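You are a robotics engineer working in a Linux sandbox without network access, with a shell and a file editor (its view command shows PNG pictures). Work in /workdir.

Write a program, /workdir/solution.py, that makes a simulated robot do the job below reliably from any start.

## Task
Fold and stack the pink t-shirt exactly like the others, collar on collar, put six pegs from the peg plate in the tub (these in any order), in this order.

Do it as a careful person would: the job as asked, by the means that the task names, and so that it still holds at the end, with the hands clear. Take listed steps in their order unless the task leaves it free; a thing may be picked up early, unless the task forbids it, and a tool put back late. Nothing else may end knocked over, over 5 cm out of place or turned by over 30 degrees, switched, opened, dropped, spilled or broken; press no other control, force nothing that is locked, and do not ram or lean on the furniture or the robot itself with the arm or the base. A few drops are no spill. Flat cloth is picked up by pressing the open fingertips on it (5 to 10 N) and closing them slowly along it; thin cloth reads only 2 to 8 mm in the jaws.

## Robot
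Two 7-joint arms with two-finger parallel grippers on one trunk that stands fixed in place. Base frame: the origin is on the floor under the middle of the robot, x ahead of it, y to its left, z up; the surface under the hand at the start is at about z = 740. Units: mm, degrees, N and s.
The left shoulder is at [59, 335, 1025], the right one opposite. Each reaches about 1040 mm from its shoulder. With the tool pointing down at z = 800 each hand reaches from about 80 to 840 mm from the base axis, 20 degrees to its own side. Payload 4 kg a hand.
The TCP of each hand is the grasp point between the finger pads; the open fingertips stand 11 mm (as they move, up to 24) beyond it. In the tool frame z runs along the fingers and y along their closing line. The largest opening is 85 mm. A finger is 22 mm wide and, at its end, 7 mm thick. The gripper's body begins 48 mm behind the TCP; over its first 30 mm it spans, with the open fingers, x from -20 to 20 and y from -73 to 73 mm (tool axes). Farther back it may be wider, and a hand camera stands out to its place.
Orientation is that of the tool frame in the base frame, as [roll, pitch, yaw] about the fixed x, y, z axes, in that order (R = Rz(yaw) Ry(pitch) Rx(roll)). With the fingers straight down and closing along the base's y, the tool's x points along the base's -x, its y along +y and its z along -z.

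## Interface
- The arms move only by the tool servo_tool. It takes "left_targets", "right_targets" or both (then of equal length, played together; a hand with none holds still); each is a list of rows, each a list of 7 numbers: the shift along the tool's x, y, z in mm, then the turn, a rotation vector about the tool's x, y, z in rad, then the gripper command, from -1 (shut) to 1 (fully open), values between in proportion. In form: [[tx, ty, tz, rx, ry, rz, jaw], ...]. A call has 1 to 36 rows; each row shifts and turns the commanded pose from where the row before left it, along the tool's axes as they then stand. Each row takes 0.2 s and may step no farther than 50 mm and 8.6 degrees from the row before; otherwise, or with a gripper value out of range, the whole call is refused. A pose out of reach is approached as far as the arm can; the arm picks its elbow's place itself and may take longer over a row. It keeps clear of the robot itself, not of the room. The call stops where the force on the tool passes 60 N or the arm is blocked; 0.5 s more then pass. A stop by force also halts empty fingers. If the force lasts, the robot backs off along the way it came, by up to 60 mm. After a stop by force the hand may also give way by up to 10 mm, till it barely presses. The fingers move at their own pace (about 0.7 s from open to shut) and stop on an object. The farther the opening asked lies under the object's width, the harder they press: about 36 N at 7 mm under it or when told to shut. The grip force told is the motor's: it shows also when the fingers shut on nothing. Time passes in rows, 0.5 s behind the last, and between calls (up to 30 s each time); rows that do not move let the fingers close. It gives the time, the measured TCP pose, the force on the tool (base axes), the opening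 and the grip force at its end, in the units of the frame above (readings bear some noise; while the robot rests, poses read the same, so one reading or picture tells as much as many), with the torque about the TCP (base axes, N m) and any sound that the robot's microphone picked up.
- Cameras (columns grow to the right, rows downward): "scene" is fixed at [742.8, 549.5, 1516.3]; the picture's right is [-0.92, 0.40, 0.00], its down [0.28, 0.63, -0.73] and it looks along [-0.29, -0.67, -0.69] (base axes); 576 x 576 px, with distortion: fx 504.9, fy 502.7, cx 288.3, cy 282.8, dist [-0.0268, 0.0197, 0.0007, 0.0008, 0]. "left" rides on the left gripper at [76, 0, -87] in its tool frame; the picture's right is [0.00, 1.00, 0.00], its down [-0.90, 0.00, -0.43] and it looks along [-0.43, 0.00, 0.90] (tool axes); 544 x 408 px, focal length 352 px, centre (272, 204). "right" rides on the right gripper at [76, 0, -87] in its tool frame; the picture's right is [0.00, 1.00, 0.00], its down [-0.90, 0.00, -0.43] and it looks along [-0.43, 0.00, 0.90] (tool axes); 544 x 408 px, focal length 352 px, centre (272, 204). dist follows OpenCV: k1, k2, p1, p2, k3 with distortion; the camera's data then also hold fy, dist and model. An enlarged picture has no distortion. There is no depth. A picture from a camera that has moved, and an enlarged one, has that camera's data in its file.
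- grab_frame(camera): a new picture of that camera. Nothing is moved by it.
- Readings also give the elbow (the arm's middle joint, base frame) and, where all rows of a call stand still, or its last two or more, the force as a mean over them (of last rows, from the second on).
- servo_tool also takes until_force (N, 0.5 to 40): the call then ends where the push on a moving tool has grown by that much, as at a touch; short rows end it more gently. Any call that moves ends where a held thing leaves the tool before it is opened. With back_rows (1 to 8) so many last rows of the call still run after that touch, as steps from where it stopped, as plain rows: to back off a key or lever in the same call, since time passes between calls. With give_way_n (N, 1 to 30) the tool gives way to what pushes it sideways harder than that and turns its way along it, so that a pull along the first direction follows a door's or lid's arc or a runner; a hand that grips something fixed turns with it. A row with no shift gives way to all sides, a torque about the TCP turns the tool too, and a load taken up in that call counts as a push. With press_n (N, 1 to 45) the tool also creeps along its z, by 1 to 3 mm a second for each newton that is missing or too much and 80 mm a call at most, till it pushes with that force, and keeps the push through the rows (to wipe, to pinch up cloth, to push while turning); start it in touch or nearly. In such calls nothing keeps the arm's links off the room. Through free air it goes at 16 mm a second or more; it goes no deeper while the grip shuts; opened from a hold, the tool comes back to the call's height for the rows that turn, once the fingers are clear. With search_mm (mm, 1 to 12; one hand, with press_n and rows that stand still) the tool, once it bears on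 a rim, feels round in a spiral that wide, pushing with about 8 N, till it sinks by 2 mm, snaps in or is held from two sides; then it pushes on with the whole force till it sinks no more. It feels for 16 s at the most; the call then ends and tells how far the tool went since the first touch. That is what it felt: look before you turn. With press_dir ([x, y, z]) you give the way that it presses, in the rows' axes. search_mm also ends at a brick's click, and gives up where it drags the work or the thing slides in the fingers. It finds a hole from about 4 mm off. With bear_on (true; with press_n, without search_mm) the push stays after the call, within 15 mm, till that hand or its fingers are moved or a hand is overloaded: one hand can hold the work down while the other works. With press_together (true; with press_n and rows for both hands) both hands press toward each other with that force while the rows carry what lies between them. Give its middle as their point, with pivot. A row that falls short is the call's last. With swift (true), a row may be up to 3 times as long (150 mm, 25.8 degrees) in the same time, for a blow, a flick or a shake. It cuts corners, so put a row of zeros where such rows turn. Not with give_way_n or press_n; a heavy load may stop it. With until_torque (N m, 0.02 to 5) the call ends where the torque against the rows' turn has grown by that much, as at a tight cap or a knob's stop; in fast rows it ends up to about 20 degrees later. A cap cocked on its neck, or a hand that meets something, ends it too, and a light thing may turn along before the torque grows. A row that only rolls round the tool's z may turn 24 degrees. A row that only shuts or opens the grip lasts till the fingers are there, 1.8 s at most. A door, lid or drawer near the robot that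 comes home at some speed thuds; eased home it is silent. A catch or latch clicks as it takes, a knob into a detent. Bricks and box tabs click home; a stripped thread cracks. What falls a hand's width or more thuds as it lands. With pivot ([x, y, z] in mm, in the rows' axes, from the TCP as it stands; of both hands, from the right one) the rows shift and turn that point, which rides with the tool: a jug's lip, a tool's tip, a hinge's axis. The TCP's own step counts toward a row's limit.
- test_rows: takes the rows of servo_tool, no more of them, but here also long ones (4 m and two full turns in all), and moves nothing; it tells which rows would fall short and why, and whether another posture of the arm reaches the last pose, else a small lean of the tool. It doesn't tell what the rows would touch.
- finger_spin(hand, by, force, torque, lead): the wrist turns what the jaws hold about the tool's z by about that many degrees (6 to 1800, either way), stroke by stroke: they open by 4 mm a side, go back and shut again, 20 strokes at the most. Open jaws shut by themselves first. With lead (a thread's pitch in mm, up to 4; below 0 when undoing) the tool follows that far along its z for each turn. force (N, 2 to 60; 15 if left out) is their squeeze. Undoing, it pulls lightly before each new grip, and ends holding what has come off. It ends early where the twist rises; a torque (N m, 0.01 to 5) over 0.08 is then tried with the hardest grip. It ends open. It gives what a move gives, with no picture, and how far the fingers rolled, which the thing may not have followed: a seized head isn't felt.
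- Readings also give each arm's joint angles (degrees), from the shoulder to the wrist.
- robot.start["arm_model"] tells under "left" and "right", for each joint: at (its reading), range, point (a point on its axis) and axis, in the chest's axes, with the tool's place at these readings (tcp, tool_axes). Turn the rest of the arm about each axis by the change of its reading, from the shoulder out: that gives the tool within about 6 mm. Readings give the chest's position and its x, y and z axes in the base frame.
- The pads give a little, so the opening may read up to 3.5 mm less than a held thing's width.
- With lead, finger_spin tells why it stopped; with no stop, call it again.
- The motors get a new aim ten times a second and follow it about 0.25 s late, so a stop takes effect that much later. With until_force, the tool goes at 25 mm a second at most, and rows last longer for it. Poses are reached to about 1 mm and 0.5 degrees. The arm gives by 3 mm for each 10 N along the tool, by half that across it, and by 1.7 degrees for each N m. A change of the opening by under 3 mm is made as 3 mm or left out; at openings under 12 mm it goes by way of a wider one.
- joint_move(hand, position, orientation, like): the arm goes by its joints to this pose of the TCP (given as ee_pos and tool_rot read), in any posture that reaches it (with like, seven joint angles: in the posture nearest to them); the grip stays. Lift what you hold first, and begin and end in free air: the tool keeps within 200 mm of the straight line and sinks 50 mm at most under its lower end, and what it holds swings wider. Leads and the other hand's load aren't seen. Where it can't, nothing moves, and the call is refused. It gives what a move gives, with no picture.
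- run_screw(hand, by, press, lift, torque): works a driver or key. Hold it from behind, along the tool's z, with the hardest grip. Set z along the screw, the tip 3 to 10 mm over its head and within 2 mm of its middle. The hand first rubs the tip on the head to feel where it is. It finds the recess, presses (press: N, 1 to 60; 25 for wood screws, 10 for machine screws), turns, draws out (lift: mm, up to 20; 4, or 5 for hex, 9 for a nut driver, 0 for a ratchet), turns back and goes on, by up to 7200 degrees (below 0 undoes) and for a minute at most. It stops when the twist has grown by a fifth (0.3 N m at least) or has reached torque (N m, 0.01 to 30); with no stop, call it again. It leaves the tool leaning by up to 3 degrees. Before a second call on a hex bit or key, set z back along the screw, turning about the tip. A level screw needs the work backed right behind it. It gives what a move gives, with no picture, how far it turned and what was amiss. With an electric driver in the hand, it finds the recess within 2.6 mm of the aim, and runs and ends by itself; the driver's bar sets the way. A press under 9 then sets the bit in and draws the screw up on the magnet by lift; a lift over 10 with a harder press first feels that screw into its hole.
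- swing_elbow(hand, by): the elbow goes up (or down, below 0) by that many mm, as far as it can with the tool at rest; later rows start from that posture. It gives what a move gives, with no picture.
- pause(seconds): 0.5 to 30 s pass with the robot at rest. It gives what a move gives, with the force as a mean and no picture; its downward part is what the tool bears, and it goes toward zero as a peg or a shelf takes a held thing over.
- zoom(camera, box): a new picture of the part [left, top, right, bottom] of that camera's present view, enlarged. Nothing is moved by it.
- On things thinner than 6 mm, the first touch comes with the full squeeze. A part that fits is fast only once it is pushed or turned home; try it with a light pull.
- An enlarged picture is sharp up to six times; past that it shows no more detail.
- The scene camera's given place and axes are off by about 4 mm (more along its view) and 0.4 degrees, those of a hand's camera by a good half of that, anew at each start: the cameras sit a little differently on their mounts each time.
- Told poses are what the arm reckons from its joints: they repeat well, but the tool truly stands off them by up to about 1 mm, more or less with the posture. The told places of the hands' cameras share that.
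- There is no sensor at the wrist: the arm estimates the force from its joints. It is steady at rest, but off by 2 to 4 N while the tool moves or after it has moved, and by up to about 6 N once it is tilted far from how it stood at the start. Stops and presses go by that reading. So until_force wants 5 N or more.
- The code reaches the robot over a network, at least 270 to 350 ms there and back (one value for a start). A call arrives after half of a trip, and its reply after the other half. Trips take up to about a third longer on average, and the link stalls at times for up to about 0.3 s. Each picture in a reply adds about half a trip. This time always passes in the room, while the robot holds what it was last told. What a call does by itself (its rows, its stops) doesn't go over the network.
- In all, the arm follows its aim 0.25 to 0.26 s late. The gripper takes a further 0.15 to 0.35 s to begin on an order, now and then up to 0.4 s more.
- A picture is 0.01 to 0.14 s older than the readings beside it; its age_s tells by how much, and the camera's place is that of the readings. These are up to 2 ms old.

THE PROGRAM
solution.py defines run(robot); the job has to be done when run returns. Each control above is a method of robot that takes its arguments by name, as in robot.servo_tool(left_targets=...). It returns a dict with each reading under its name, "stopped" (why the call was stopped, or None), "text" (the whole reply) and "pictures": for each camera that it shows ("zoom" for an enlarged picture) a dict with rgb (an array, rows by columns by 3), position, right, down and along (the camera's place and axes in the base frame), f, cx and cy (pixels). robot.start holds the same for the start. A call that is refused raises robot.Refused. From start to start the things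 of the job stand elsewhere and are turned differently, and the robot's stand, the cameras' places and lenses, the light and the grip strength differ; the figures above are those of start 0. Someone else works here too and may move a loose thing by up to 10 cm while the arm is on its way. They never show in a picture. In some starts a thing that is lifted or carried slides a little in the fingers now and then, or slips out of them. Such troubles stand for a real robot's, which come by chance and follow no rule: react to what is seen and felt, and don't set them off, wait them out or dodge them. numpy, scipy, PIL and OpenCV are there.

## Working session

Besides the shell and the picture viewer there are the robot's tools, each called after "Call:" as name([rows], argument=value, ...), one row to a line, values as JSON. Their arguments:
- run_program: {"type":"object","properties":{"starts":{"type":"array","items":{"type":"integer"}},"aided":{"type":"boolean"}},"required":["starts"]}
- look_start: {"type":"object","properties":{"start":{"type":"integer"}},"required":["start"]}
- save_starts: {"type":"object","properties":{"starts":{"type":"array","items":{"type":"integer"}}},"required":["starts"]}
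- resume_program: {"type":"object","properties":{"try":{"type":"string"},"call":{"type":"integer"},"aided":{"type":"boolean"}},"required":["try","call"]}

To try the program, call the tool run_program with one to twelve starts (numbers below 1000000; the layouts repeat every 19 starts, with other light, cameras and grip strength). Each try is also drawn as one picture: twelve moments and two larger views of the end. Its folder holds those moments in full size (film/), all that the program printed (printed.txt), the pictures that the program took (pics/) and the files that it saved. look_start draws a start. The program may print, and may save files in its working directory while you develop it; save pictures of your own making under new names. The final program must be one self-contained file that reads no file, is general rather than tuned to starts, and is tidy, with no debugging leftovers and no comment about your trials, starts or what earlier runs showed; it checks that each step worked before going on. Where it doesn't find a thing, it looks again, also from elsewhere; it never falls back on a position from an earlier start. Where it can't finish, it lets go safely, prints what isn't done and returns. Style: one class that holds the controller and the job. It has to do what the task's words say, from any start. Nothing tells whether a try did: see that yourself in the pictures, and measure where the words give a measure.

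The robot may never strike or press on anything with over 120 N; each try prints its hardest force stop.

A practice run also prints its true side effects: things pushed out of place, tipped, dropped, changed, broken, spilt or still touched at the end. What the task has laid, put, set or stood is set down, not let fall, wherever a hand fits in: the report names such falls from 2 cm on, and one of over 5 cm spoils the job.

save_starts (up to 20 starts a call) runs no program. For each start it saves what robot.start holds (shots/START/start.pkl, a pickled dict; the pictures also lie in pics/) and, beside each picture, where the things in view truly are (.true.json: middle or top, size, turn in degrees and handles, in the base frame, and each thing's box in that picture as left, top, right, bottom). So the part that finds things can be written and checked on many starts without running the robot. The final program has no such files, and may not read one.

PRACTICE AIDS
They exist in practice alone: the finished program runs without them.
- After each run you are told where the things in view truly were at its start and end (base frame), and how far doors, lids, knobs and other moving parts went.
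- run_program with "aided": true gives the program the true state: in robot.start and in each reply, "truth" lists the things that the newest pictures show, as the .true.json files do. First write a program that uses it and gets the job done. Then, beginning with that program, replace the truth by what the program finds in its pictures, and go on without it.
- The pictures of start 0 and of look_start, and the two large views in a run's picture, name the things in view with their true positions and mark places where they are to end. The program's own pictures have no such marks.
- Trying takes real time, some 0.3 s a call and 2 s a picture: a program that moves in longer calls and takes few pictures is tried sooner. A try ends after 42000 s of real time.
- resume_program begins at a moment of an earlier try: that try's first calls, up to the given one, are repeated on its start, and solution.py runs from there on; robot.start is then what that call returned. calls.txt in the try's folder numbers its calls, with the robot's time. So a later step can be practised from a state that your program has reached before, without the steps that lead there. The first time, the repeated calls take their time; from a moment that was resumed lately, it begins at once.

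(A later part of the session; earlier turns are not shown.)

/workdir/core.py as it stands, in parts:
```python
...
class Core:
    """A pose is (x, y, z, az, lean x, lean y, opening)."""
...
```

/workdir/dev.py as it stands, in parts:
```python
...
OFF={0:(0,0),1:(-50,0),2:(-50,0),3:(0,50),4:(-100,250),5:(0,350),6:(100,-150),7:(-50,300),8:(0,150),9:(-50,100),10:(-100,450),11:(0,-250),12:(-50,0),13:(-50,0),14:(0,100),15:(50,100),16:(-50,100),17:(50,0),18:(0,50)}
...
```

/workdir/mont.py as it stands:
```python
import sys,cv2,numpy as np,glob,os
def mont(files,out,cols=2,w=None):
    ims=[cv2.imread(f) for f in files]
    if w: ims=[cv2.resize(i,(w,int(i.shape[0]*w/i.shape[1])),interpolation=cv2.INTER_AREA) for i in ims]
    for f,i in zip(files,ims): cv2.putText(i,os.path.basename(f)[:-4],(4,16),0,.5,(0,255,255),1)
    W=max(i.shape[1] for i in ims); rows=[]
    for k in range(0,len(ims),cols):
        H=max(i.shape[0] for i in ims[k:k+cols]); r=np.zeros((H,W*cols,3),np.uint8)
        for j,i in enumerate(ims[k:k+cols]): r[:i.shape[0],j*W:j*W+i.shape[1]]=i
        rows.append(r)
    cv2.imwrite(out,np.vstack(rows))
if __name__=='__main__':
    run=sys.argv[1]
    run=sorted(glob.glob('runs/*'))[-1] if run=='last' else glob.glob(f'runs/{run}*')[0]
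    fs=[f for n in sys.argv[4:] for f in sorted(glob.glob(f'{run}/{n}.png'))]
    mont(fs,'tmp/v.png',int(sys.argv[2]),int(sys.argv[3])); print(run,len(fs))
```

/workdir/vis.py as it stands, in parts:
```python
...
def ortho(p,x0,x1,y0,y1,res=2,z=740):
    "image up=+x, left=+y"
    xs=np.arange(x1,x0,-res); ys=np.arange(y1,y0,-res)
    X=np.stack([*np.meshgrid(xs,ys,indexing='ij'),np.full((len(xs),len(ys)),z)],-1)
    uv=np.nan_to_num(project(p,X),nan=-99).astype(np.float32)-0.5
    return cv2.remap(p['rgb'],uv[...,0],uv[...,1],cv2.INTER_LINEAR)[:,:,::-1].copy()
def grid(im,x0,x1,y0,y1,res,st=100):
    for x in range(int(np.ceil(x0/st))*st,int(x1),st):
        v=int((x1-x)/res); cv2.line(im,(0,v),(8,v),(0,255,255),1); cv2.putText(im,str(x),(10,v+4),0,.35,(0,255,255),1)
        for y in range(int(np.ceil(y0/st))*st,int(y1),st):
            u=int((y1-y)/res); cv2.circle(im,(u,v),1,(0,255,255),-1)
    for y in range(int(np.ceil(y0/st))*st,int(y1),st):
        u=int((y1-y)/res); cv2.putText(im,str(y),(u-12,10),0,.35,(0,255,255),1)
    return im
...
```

```bash
cd /workdir
cut -c1-900 runs/009_start0/log.txt; grep -h -E 'REFUSED|reach|Trace' runs/009_start*/log.txt runs/010_start*/log.txt | grep -v text | cut -c1-250; for s in 11 10; do cut -c1-120 runs/009_start$s/log.txt; done
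```

```text
    9 t   7.1        |l 480 400 1309 F 0 0 -1 o85.0 |r 437 -143 1090 F 0 -1 -1 o85.0 
   J [-29.  -6.  -9.  75. -13.  76.  18.] [  2.  18. -35.  80.  10.  85. 144.]
time_s: 7.1
left_ee_pos: [480.2, 400.2, 1309.3]
left_tool_rot: [179.9, -36.9, -0.1]
left_contact_force: [-0.2, 0.2, -0.9]
left_torque: [-0.17, -0.11, -0.05]
left_opening: 85.0
left_grasp_force: 0.1
left_joint angles: [-28.8, -6.4, -9.3, 75.0, -13.0, 76.2, 18.4]
left_elbow: [15.2, 312.1, 1443.0]
righ
   22 t  16.7        |l 480 400 1309 F 0 -1 0 o85.0 |r 480 -200 1310 F -1 0 -2 o85.0 
   J [-29.  -6.  -9.  75. -13.  76.  18.] [ 10.  -3. -17.  72.  15.  78. -26.]
   31 t  21.6        |l 480 400 1309 F 0 -2 1 o85.0 |r 481 -648 1311 F -1 -1 0 o85.0 
   J [-29.  -6.  -9.  75. -13.  76.  18.] [-28.  16.  43.  52. -45.  96.  55.]
   34 t  23.5        |l 480 400 1309 F -1 -1 0 o85.0 |r 453 -737 1061 F 0 -1 1 o85.0 
   J [-29.  -6.  -9.  75. -13.  76.  18.] [-32.  28.  43.  78. -44.  75.  80.]
   42 t  29.8        |l 480 400 1309 F 0 0 -1 o85.0 |r 456 -335 1310 F 0 0 -1 o85.0 
   J [-29.  -6.  -9.  75. -13.  76.  18.] [-4. -2. -2. 65. -1. 92.  2.]
   47 t  33.1        |l 480 400 1310 F 0 -2 -1 o85.0 |r 507 18 1111 F 0 0 -1 o85.0 
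   J [-29.  -6.  -9.  75. -13.  76.  18.] [ 33.  24. -23.  72.  31.  72. -59.]
{'stopped': None, 'text': 'every row is in reach', 'every row is in reach': '', 'truth': [{'name': 'pink t-shirt', 'centre': [868.0, -22.0, 772.0], 'corners': [[769.0, 23.0, 742.0], [938.0, -123.0, 744.0], [968.0, -74.0, 744.0], [822.0, 96.0, 748.0]], 'top_z': 851.0, 'own_corners': [[947.0, -19.0, 741.0], [875.0, -26.0, 741.0], [820.0, 77.0, 741.0], [922.0, -100.0, 741.0]], 'lies_open': 0.2, 'neck': [784.0, 2.0, 745.0]}, {'name': 'peg', 'centre': [449.0, 68.0, 752.0], 'size': [76.0, 24.0, 16.0], 'yaw': -159.0, 'tilt': 0, 'foot_top_z': [744.0, 760.0]}, {'name': 'tub', 'top': [640.0, 22.0, 744.0], 'size': [68.0, 68.0], 'yaw': -6.0}, {'name': 'peg', 'centre': [443.0, 107.0, 752.0], 'size': [76.0, 24.0, 16.0], 'yaw': 18.0, 'tilt': 0, 'foot_top_z': [744.0, 760.0]}, {'name': 'peg', 'centre': [497.0, -36.0, 752.0], 'size': [76.0, 24.0, 16.0], 'yaw': 21.0, 'tilt': 0, 'foot_top_z': [744.0, 760.0]
{'stopped': None, 'text': 'every row is in reach', 'every row is in reach': '', 'truth': [{'name': 'pink t-shirt', 'centre': [868.0, -22.0, 772.0], 'corners': [[769.0, 23.0, 742.0], [938.0, -123.0, 744.0], [968.0, -74.0, 744.0], [822.0, 96.0, 748.0]], 'top_z': 851.0, 'own_corners': [[947.0, -19.0, 741.0], [875.0, -26.0, 741.0], [820.0, 77.0, 741.0], [922.0, -100.0, 741.0]], 'lies_open': 0.2, 'neck': [784.0, 2.0, 745.0]}, {'name': 'peg', 'centre': [449.0, 68.0, 752.0], 'size': [76.0, 24.0, 16.0], 'yaw': -159.0, 'tilt': 0, 'foot_top_z': [744.0, 760.0]}, {'name': 'tub', 'top': [640.0, 22.0, 744.0], 'size': [68.0, 68.0], 'yaw': -6.0}, {'name': 'peg', 'centre': [443.0, 107.0, 752.0], 'size': [76.0, 24.0, 16.0], 'yaw': 18.0, 'tilt': 0, 'foot_top_z': [744.0, 760.0]}, {'name': 'peg', 'centre': [497.0, -36.0, 752.0], 'size':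 [76.0, 24.0, 16.0], 'yaw': 21.0, 'tilt': 0, 'foot_top_z': [744.0, 760.0]
REFUSED it found no way there; nothing moved
   11 t   7.2        |l 480 400 1310 F 0 -1 0 o85.3 |r 495 -601 1019 F 1 0 0 o85.3 
   J [-28.  -7.  -8.  75. -12.  76.  18.] [ -14.   31.   31.   73.  -15.   80. -136.]

   22 t  13.7        |l 480 400 1310 F -1 0 0 o85.3 |r 480 -199 1310 F 1 -2 -1 o85.3 
   J [-27.  -7.  -8.  75. -12.  76.  18.] [ 19.  -3.  -9.  72.  16.  78. -27.]
   30 t  17.8        |l 480 400 1310 F -1 0 0 o85.3 |r 479 -650 1310 F 0 0 0 o85.3 
   J [-27.  -7.  -8.  75. -12.  76.  18.] [-28.  17.  44.  52. -46.  96.  56.]
   37 t  22.9        |l 480 400 1310 F 0 0 -1 o85.3 |r 458 -921 1108 F 0 0 0 o85.3  right hand o:row 4 (row 4: joint 4 a
   J [-27.  -7.  -8.  75. -12.  76.  18.] [-66.  60.  37.   2. -62. 105.  57.]
   43 t  27.0        |l 480 400 1310 F -1 0 -1 o85.3 |r 455 -584 1311 F 0 -1 -1 o85.3 
   J [-27.  -7.  -8.  75. -12.  76.  18.] [-50.  13.  -9.  47. -14. 100.  36.]
   48 t  30.7        |l 480 400 1310 F -1 -1 0 o85.3 |r 506 -232 1110 F -1 -1 -1 o85.3 
   J [-27.  -7.  -8.  75. -12.  76.  18.] [-15.   4. -35.  96.  12.  57. -24.]
   12 t   8.8        |l 480 400 1310 F 0 -1 0 o85.2 |r 375 27 1066 F -1 1 0 o85.2 
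   J [-24.  -6.  -6.  75. -12.  76.  17.] [ 51.  23.   4.  74.  -2.  83. 133.]

   24 t  17.9        |l 480 400 1310 F 1 -2 1 o85.2 |r 480 -200 1310 F 2 -2 -1 o85.2 
   J [-24.  -6.  -6.  75. -12.  76.  17.] [ 17.  -3. -10.  72.  16.  78. -26.]
   35 t  22.1        |l 480 400 1311 F 0 -3 1 o85.2 |r 474 -524 1312 F -1 13 -2 o82.8 stopped in row 4 (right hand): the
   J [-24.  -6.  -6.  75. -12.  76.  17.] [ -8.   4.  39.  64. -29.  89.  44.]
   40 t  25.6        |l 480 399 1311 F 1 -2 0 o85.2 |r 349 -292 1062 F 2 0 0 o85.2 
   J [-24.  -6.  -6.  75. -12.  76.  17.] [ -1. -20.  -8. 124.  -1.  51.  -6.]
REFUSED it found no way there; nothing moved
   J [-24.  -6.  -6.  75. -12.  76.  17.] [ -1. -20.  -8. 124.  -1.  51.  -6.]
   46 t  29.2        |l 481 399 1311 F 1 0 0 o85.2 |r 414 -530 1139 F -2 10 0 o84.4 stopped in row 3 (right hand): the a
   48 t  30.7        |l 405 468 1110 F 1 0 1 o85.2 |r 413 -530 1139 F -3 10 1 o84.4 
   J [-28.  -8.   5. 107. -15.  60.  37.] [-11.   2.  22.  90.  -4.  75.  14.]
```

```bash
cd /workdir && grep -h stopped runs/009_start*/log.txt runs/010_start*/log.txt | grep -v text| cut -c1-300; grep -l REFUSED runs/009_*/log.txt runs/010_*/log.txt; python3 - <<'E'
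from mont import mont
import glob
fs=[]
for s in (0,10,11): fs+=[f'runs/009_start{s}/{n}.png' for n in ('p00s','p01s','p02s','p03s')]
mont(fs,'tmp/v.png',4,460)
E
```

```text
   35 t  22.1        |l 480 400 1311 F 0 -3 1 o85.2 |r 474 -524 1312 F -1 13 -2 o82.8 stopped in row 4 (right hand): the arm was blocked (hand on something outside); the commanded pose is now the measured one
   46 t  29.2        |l 481 399 1311 F 1 0 0 o85.2 |r 414 -530 1139 F -2 10 0 o84.4 stopped in row 3 (right hand): the arm was blocked (hand on something outside); the commanded pose is now the measured one
runs/009_start10/log.txt
```

View /workdir/tmp/v.png

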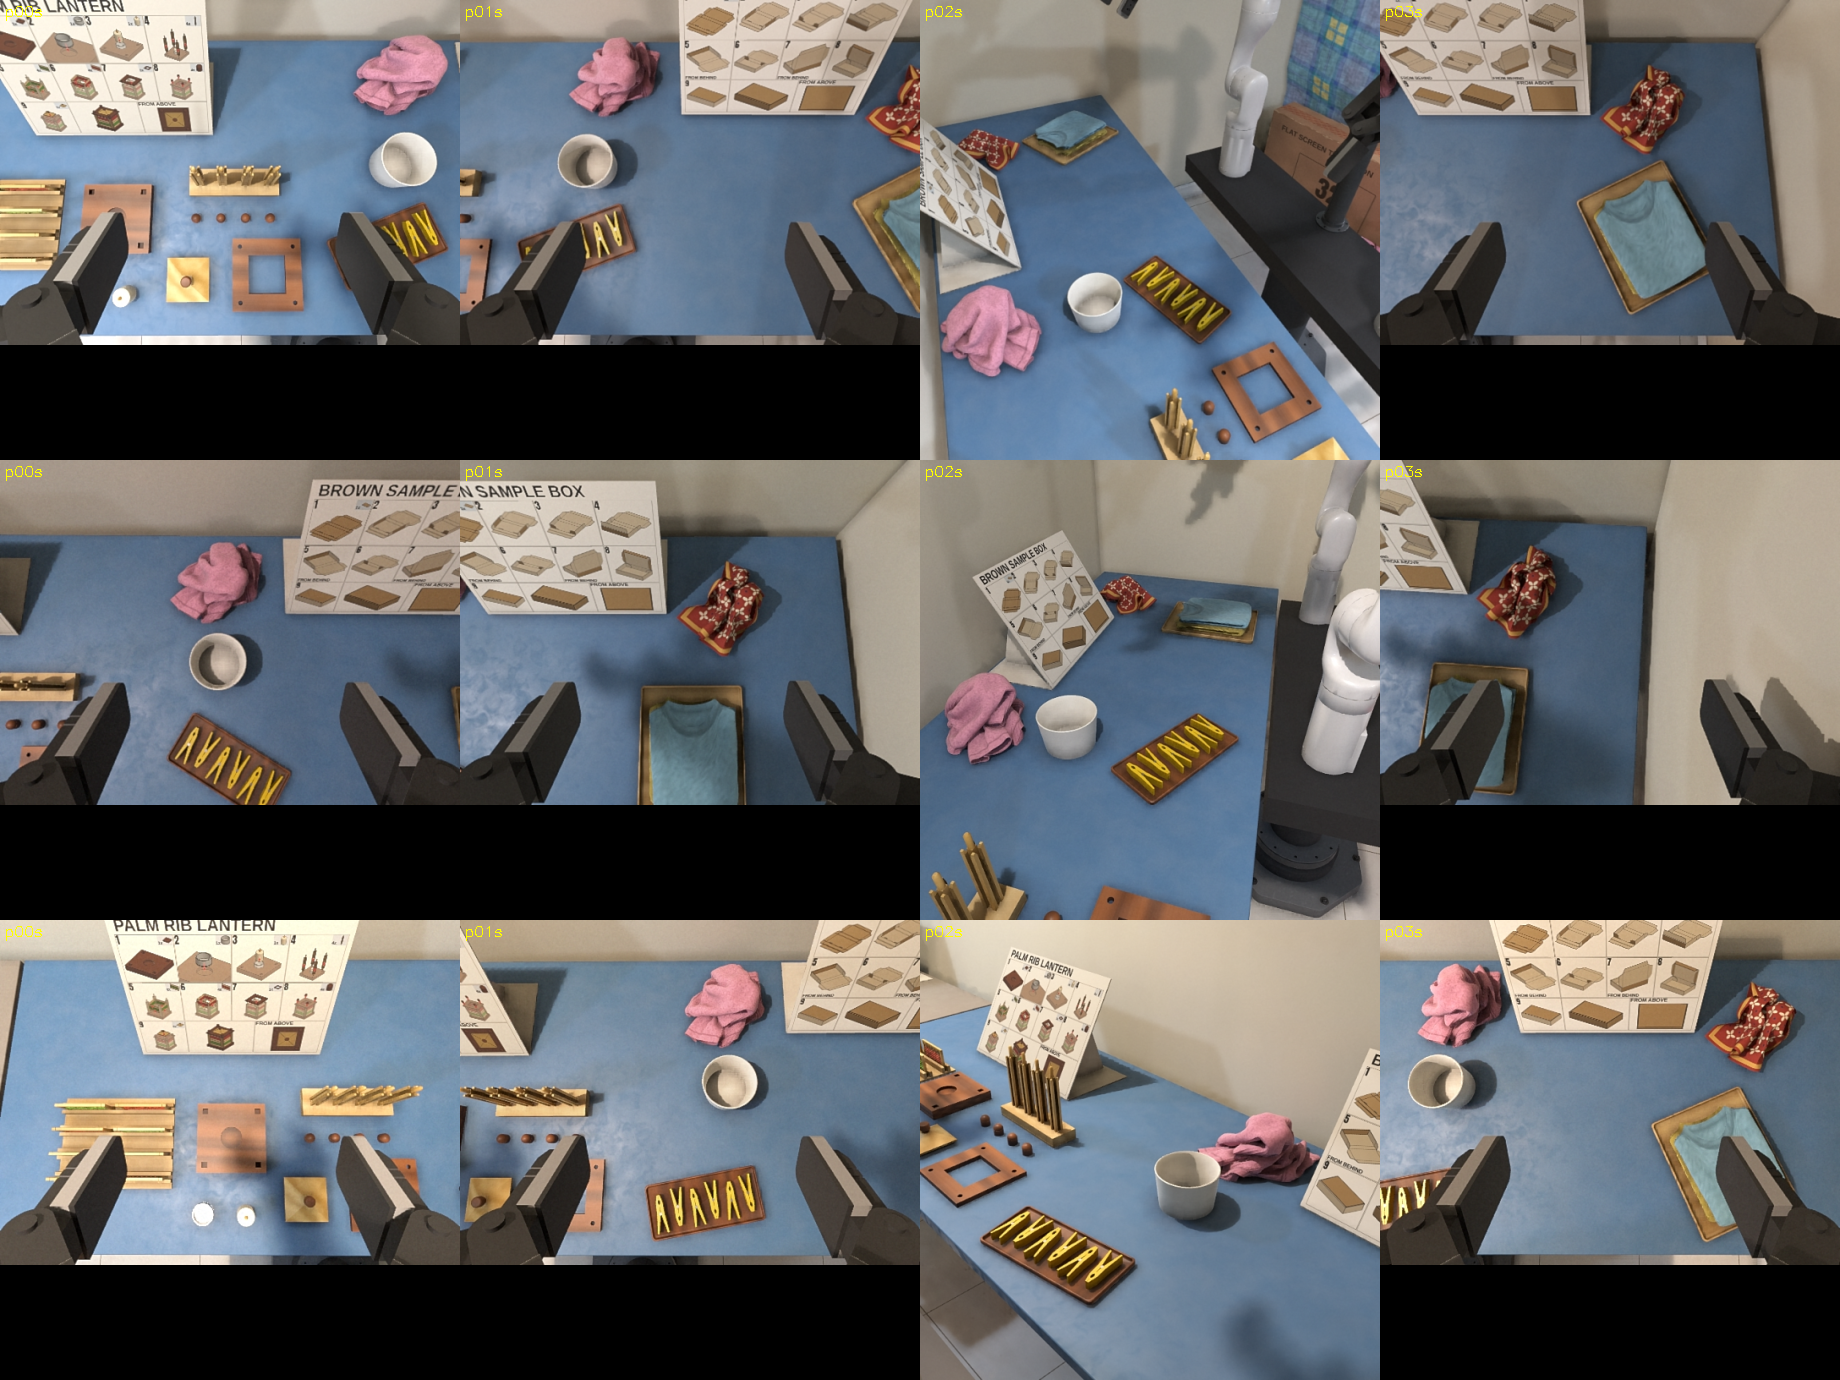

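```bash
cd /workdir; python3 - <<'E'
import pickle,glob,cv2,numpy as np
from vis import *
from dev import OFF
ims=[]
for s in range(19):
    r=glob.glob(f'runs/0[01][09]_start{s}')[0]; o=OFF[s]
    D=pickle.load(open(f'{r}/p05patch.pkl','rb')); p=D['pic']
    im=ortho(p,240+o[0],830+o[0],-790+o[1],120+o[1],2.4,742); grid(im,240,830,-790,120,2.4); cv2.putText(im,str(s),(20,30),0,.7,(0,255,0),2); ims.append(im)
    T={}
    for f in glob.glob(f'{r}/p*.pkl'):
        for t in pickle.load(open(f,'rb'))['truth']:
            if 'centre' in t: T[t['name']]=t
    g=lambda n:(np.round(np.array(T[n]['centre'][:2])-o).astype(int).tolist(),T[n].get('yaw'))
    print(s,o,'tub',g('tub')[0],'plate',g('peg plate'),'blue',g('folded blue t-shirt'),'yel',g('folded yellow t-shirt') if 'folded yellow t-shirt' in T else '', 'tray',g('clothes tray') if 'clothes tray' in T else '')
print([T[n] for n in T if 'folded' in n or 'tray' in n])
ims.append(np.zeros_like(ims[0]))
cv2.imwrite('tmp/v.png',np.vstack([np.hstack(ims[k:k+5]) for k in range(0,20,5)]))
E
```

```text
0 (0, 0) tub [640, 22] plate ([460, 52], -159.0) blue ([487, -738], -62.0) yel ([493, -734], -65.0) tray ([490, -732], -64.0)
1 (-50, 0) tub [640, -16] plate ([429, 10], 18.0) blue ([484, -702], -98.0) yel ([494, -705], -101.0) tray ([490, -698], -99.0)
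2 (-50, 0) tub [647, 16] plate ([396, -10], -20.0) blue ([480, -647], -112.0) yel ([489, -643], -115.0) tray ([487, -645], -114.0)
3 (0, 50) tub [640, 40] plate ([443, -44], -177.0) blue ([484, -703], -100.0) yel ([493, -706], -103.0) tray ([490, -700], -101.0)
4 (-100, 250) tub [637, 62] plate ([435, -22], -13.0) blue ([466, -684], -83.0) yel ([478, -674], -85.0) tray ([471, -679], -84.0)
5 (0, 350) tub [643, 56] plate ([405, 17], -166.0) blue ([492, -749], -112.0) yel ([501, -744], -115.0) tray ([498, -746], -113.0)
6 (100, -150) tub [641, -43] plate ([365, 32], 175.0) blue ([485, -663], -105.0) yel ([494, -663], -107.0) tray ([491, -660], -106.0)
7 (-50, 300) tub [651, -51] plate ([385, 7], 6.0) blue ([447, -691], -101.0) yel ([456, -693], -104.0) tray ([452, -687], -102.0)
8 (0, 150) tub [643, -7] plate ([437, 58], -20.0) blue ([450, -690], -90.0) yel ([460, -688], -93.0) tray ([455, -686], -92.0)
9 (-50, 100) tub [641, -53] plate ([408, -50], 171.0) blue ([427, -761], -88.0) yel ([437, -757], -91.0) tray ([432, -757], -90.0)
10 (-100, 450) tub [652, -24] plate ([437, -47], 149.0) blue ([464, -663], -89.0) yel ([474, -659], -91.0) tray ([469, -658], -90.0)
11 (0, -250) tub [635, -29] plate ([383, 24], 10.0) blue ([468, -652], -66.0) yel ([475, -645], -68.0) tray ([471, -645], -67.0)
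12 (-50, 0) tub [643, -9] plate ([480, 33], -167.0) blue ([489, -655], -114.0) yel ([499, -650], -116.0) tray ([496, -653], -115.0)
13 (-50, 0) tub [635, 1] plate ([417, 32], 67.0) blue ([480, -690], -70.0) yel ([489, -680], -73.0) tray ([483, -683], -72.0)
14 (0, 100) tub [646, -56] plate ([432, 26], -45.0) blue ([456, -739], -103.0) yel ([466, -740], -105.0) tray ([462, -736], -104.0)
15 (50, 100) tub [640, 29] plate ([406, 28], 43.0) blue ([458, -688], -86.0) yel ([470, -682], -89.0) tray ([463, -683], -87.0)
16 (-50, 100) tub [629, 61] plate ([394, -34], -177.0) blue ([456, -645], -109.0) yel ([466, -643], -111.0) tray ([463, -642], -110.0)
17 (50, 0) tub [653, 63] plate ([433, -47], -54.0) blue ([498, -710], -64.0) yel ([505, -704], -67.0) tray ([500, -703], -65.0)
18 (0, 50) tub [643, -67] plate ([430, -30], 131.0) blue ([447, -701], -80.0) yel ([458, -689], -83.0) tray ([451, -695], -81.0)
[{'name': 'folded blue t-shirt', 'centre': [447.0, -651.0, 775.0], 'size': [189.0, 229.0, 21.0], 'yaw': -80.0, 'tilt': 0, 'foot_top_z': [765.0, 786.0]}, {'name': 'folded yellow t-shirt', 'centre': [458.0, -639.0, 754.0], 'size': [189.0, 229.0, 21.0], 'yaw': -83.0, 'tilt': 0, 'foot_top_z': [742.0, 766.0]}, {'name': 'clothes tray', 'centre': [451.0, -645.0, 746.0], 'size': [225.0, 270.0, 12.0], 'yaw': -81.0, 'tilt': 0, 'foot_top_z': [740.0, 752.0]}]
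```

View /workdir/tmp/v.png

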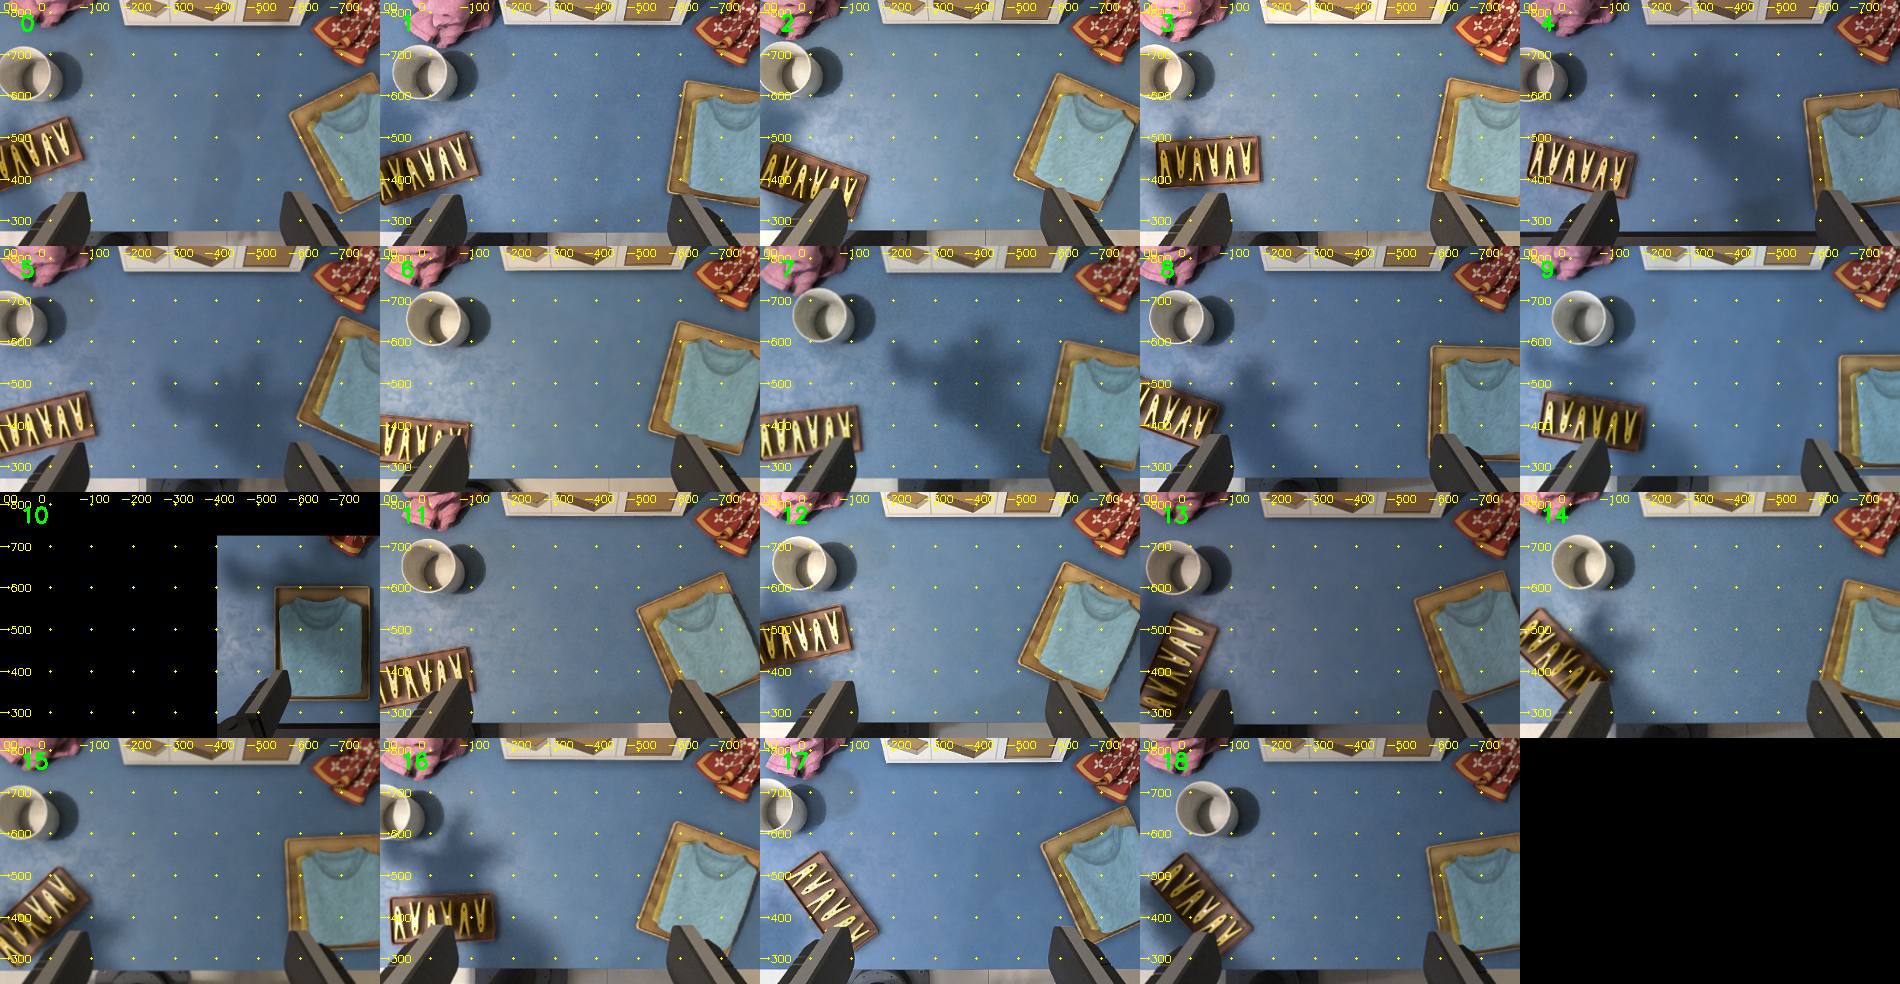

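```bash
cd /workdir
python3 - <<'E'
import pickle,glob,cv2,numpy as np
from vis import *
from dev import OFF
ims=[]
for f in sorted(glob.glob('runs/00[78]_start*/p00a.pkl')):
    s=int(f.split('start')[1].split('/')[0]); o=OFF[s%19]
    if s==11: continue
    D=pickle.load(open(f,'rb')); p=D['pic']; B=(380+o[0],770+o[0],-500+o[1],-130+o[1]); r=1.2
    im=ortho(p,*B,r,748); t=[t for t in D['truth'] if 'pink' in t['name']][0]
    for k,c in enumerate(t['own_corners']+[t['neck']]):
        cv2.circle(im,(int((B[3]-c[1])/r),int((B[1]-c[0])/r)),4,[(0,0,0),(0,0,0),(0,255,0),(0,255,255),(255,255,255)][k],-1)
    cv2.putText(im,f[5:8]+' '+str(s),(4,14),0,.5,(0,255,255),1); ims.append(im)
while len(ims)%6: ims.append(np.zeros_like(ims[0]))
cv2.imwrite('tmp/v.png',np.vstack([np.hstack(ims[k:k+6]) for k in range(0,len(ims),6)]))
from mont import mont
mont([glob.glob(f'runs/0[01][09]_start{s}/p06pegs.png')[0] for s in (0,4,9,11,13,15)],'tmp/v1.png',3)
E
```

```text
(no output)
```

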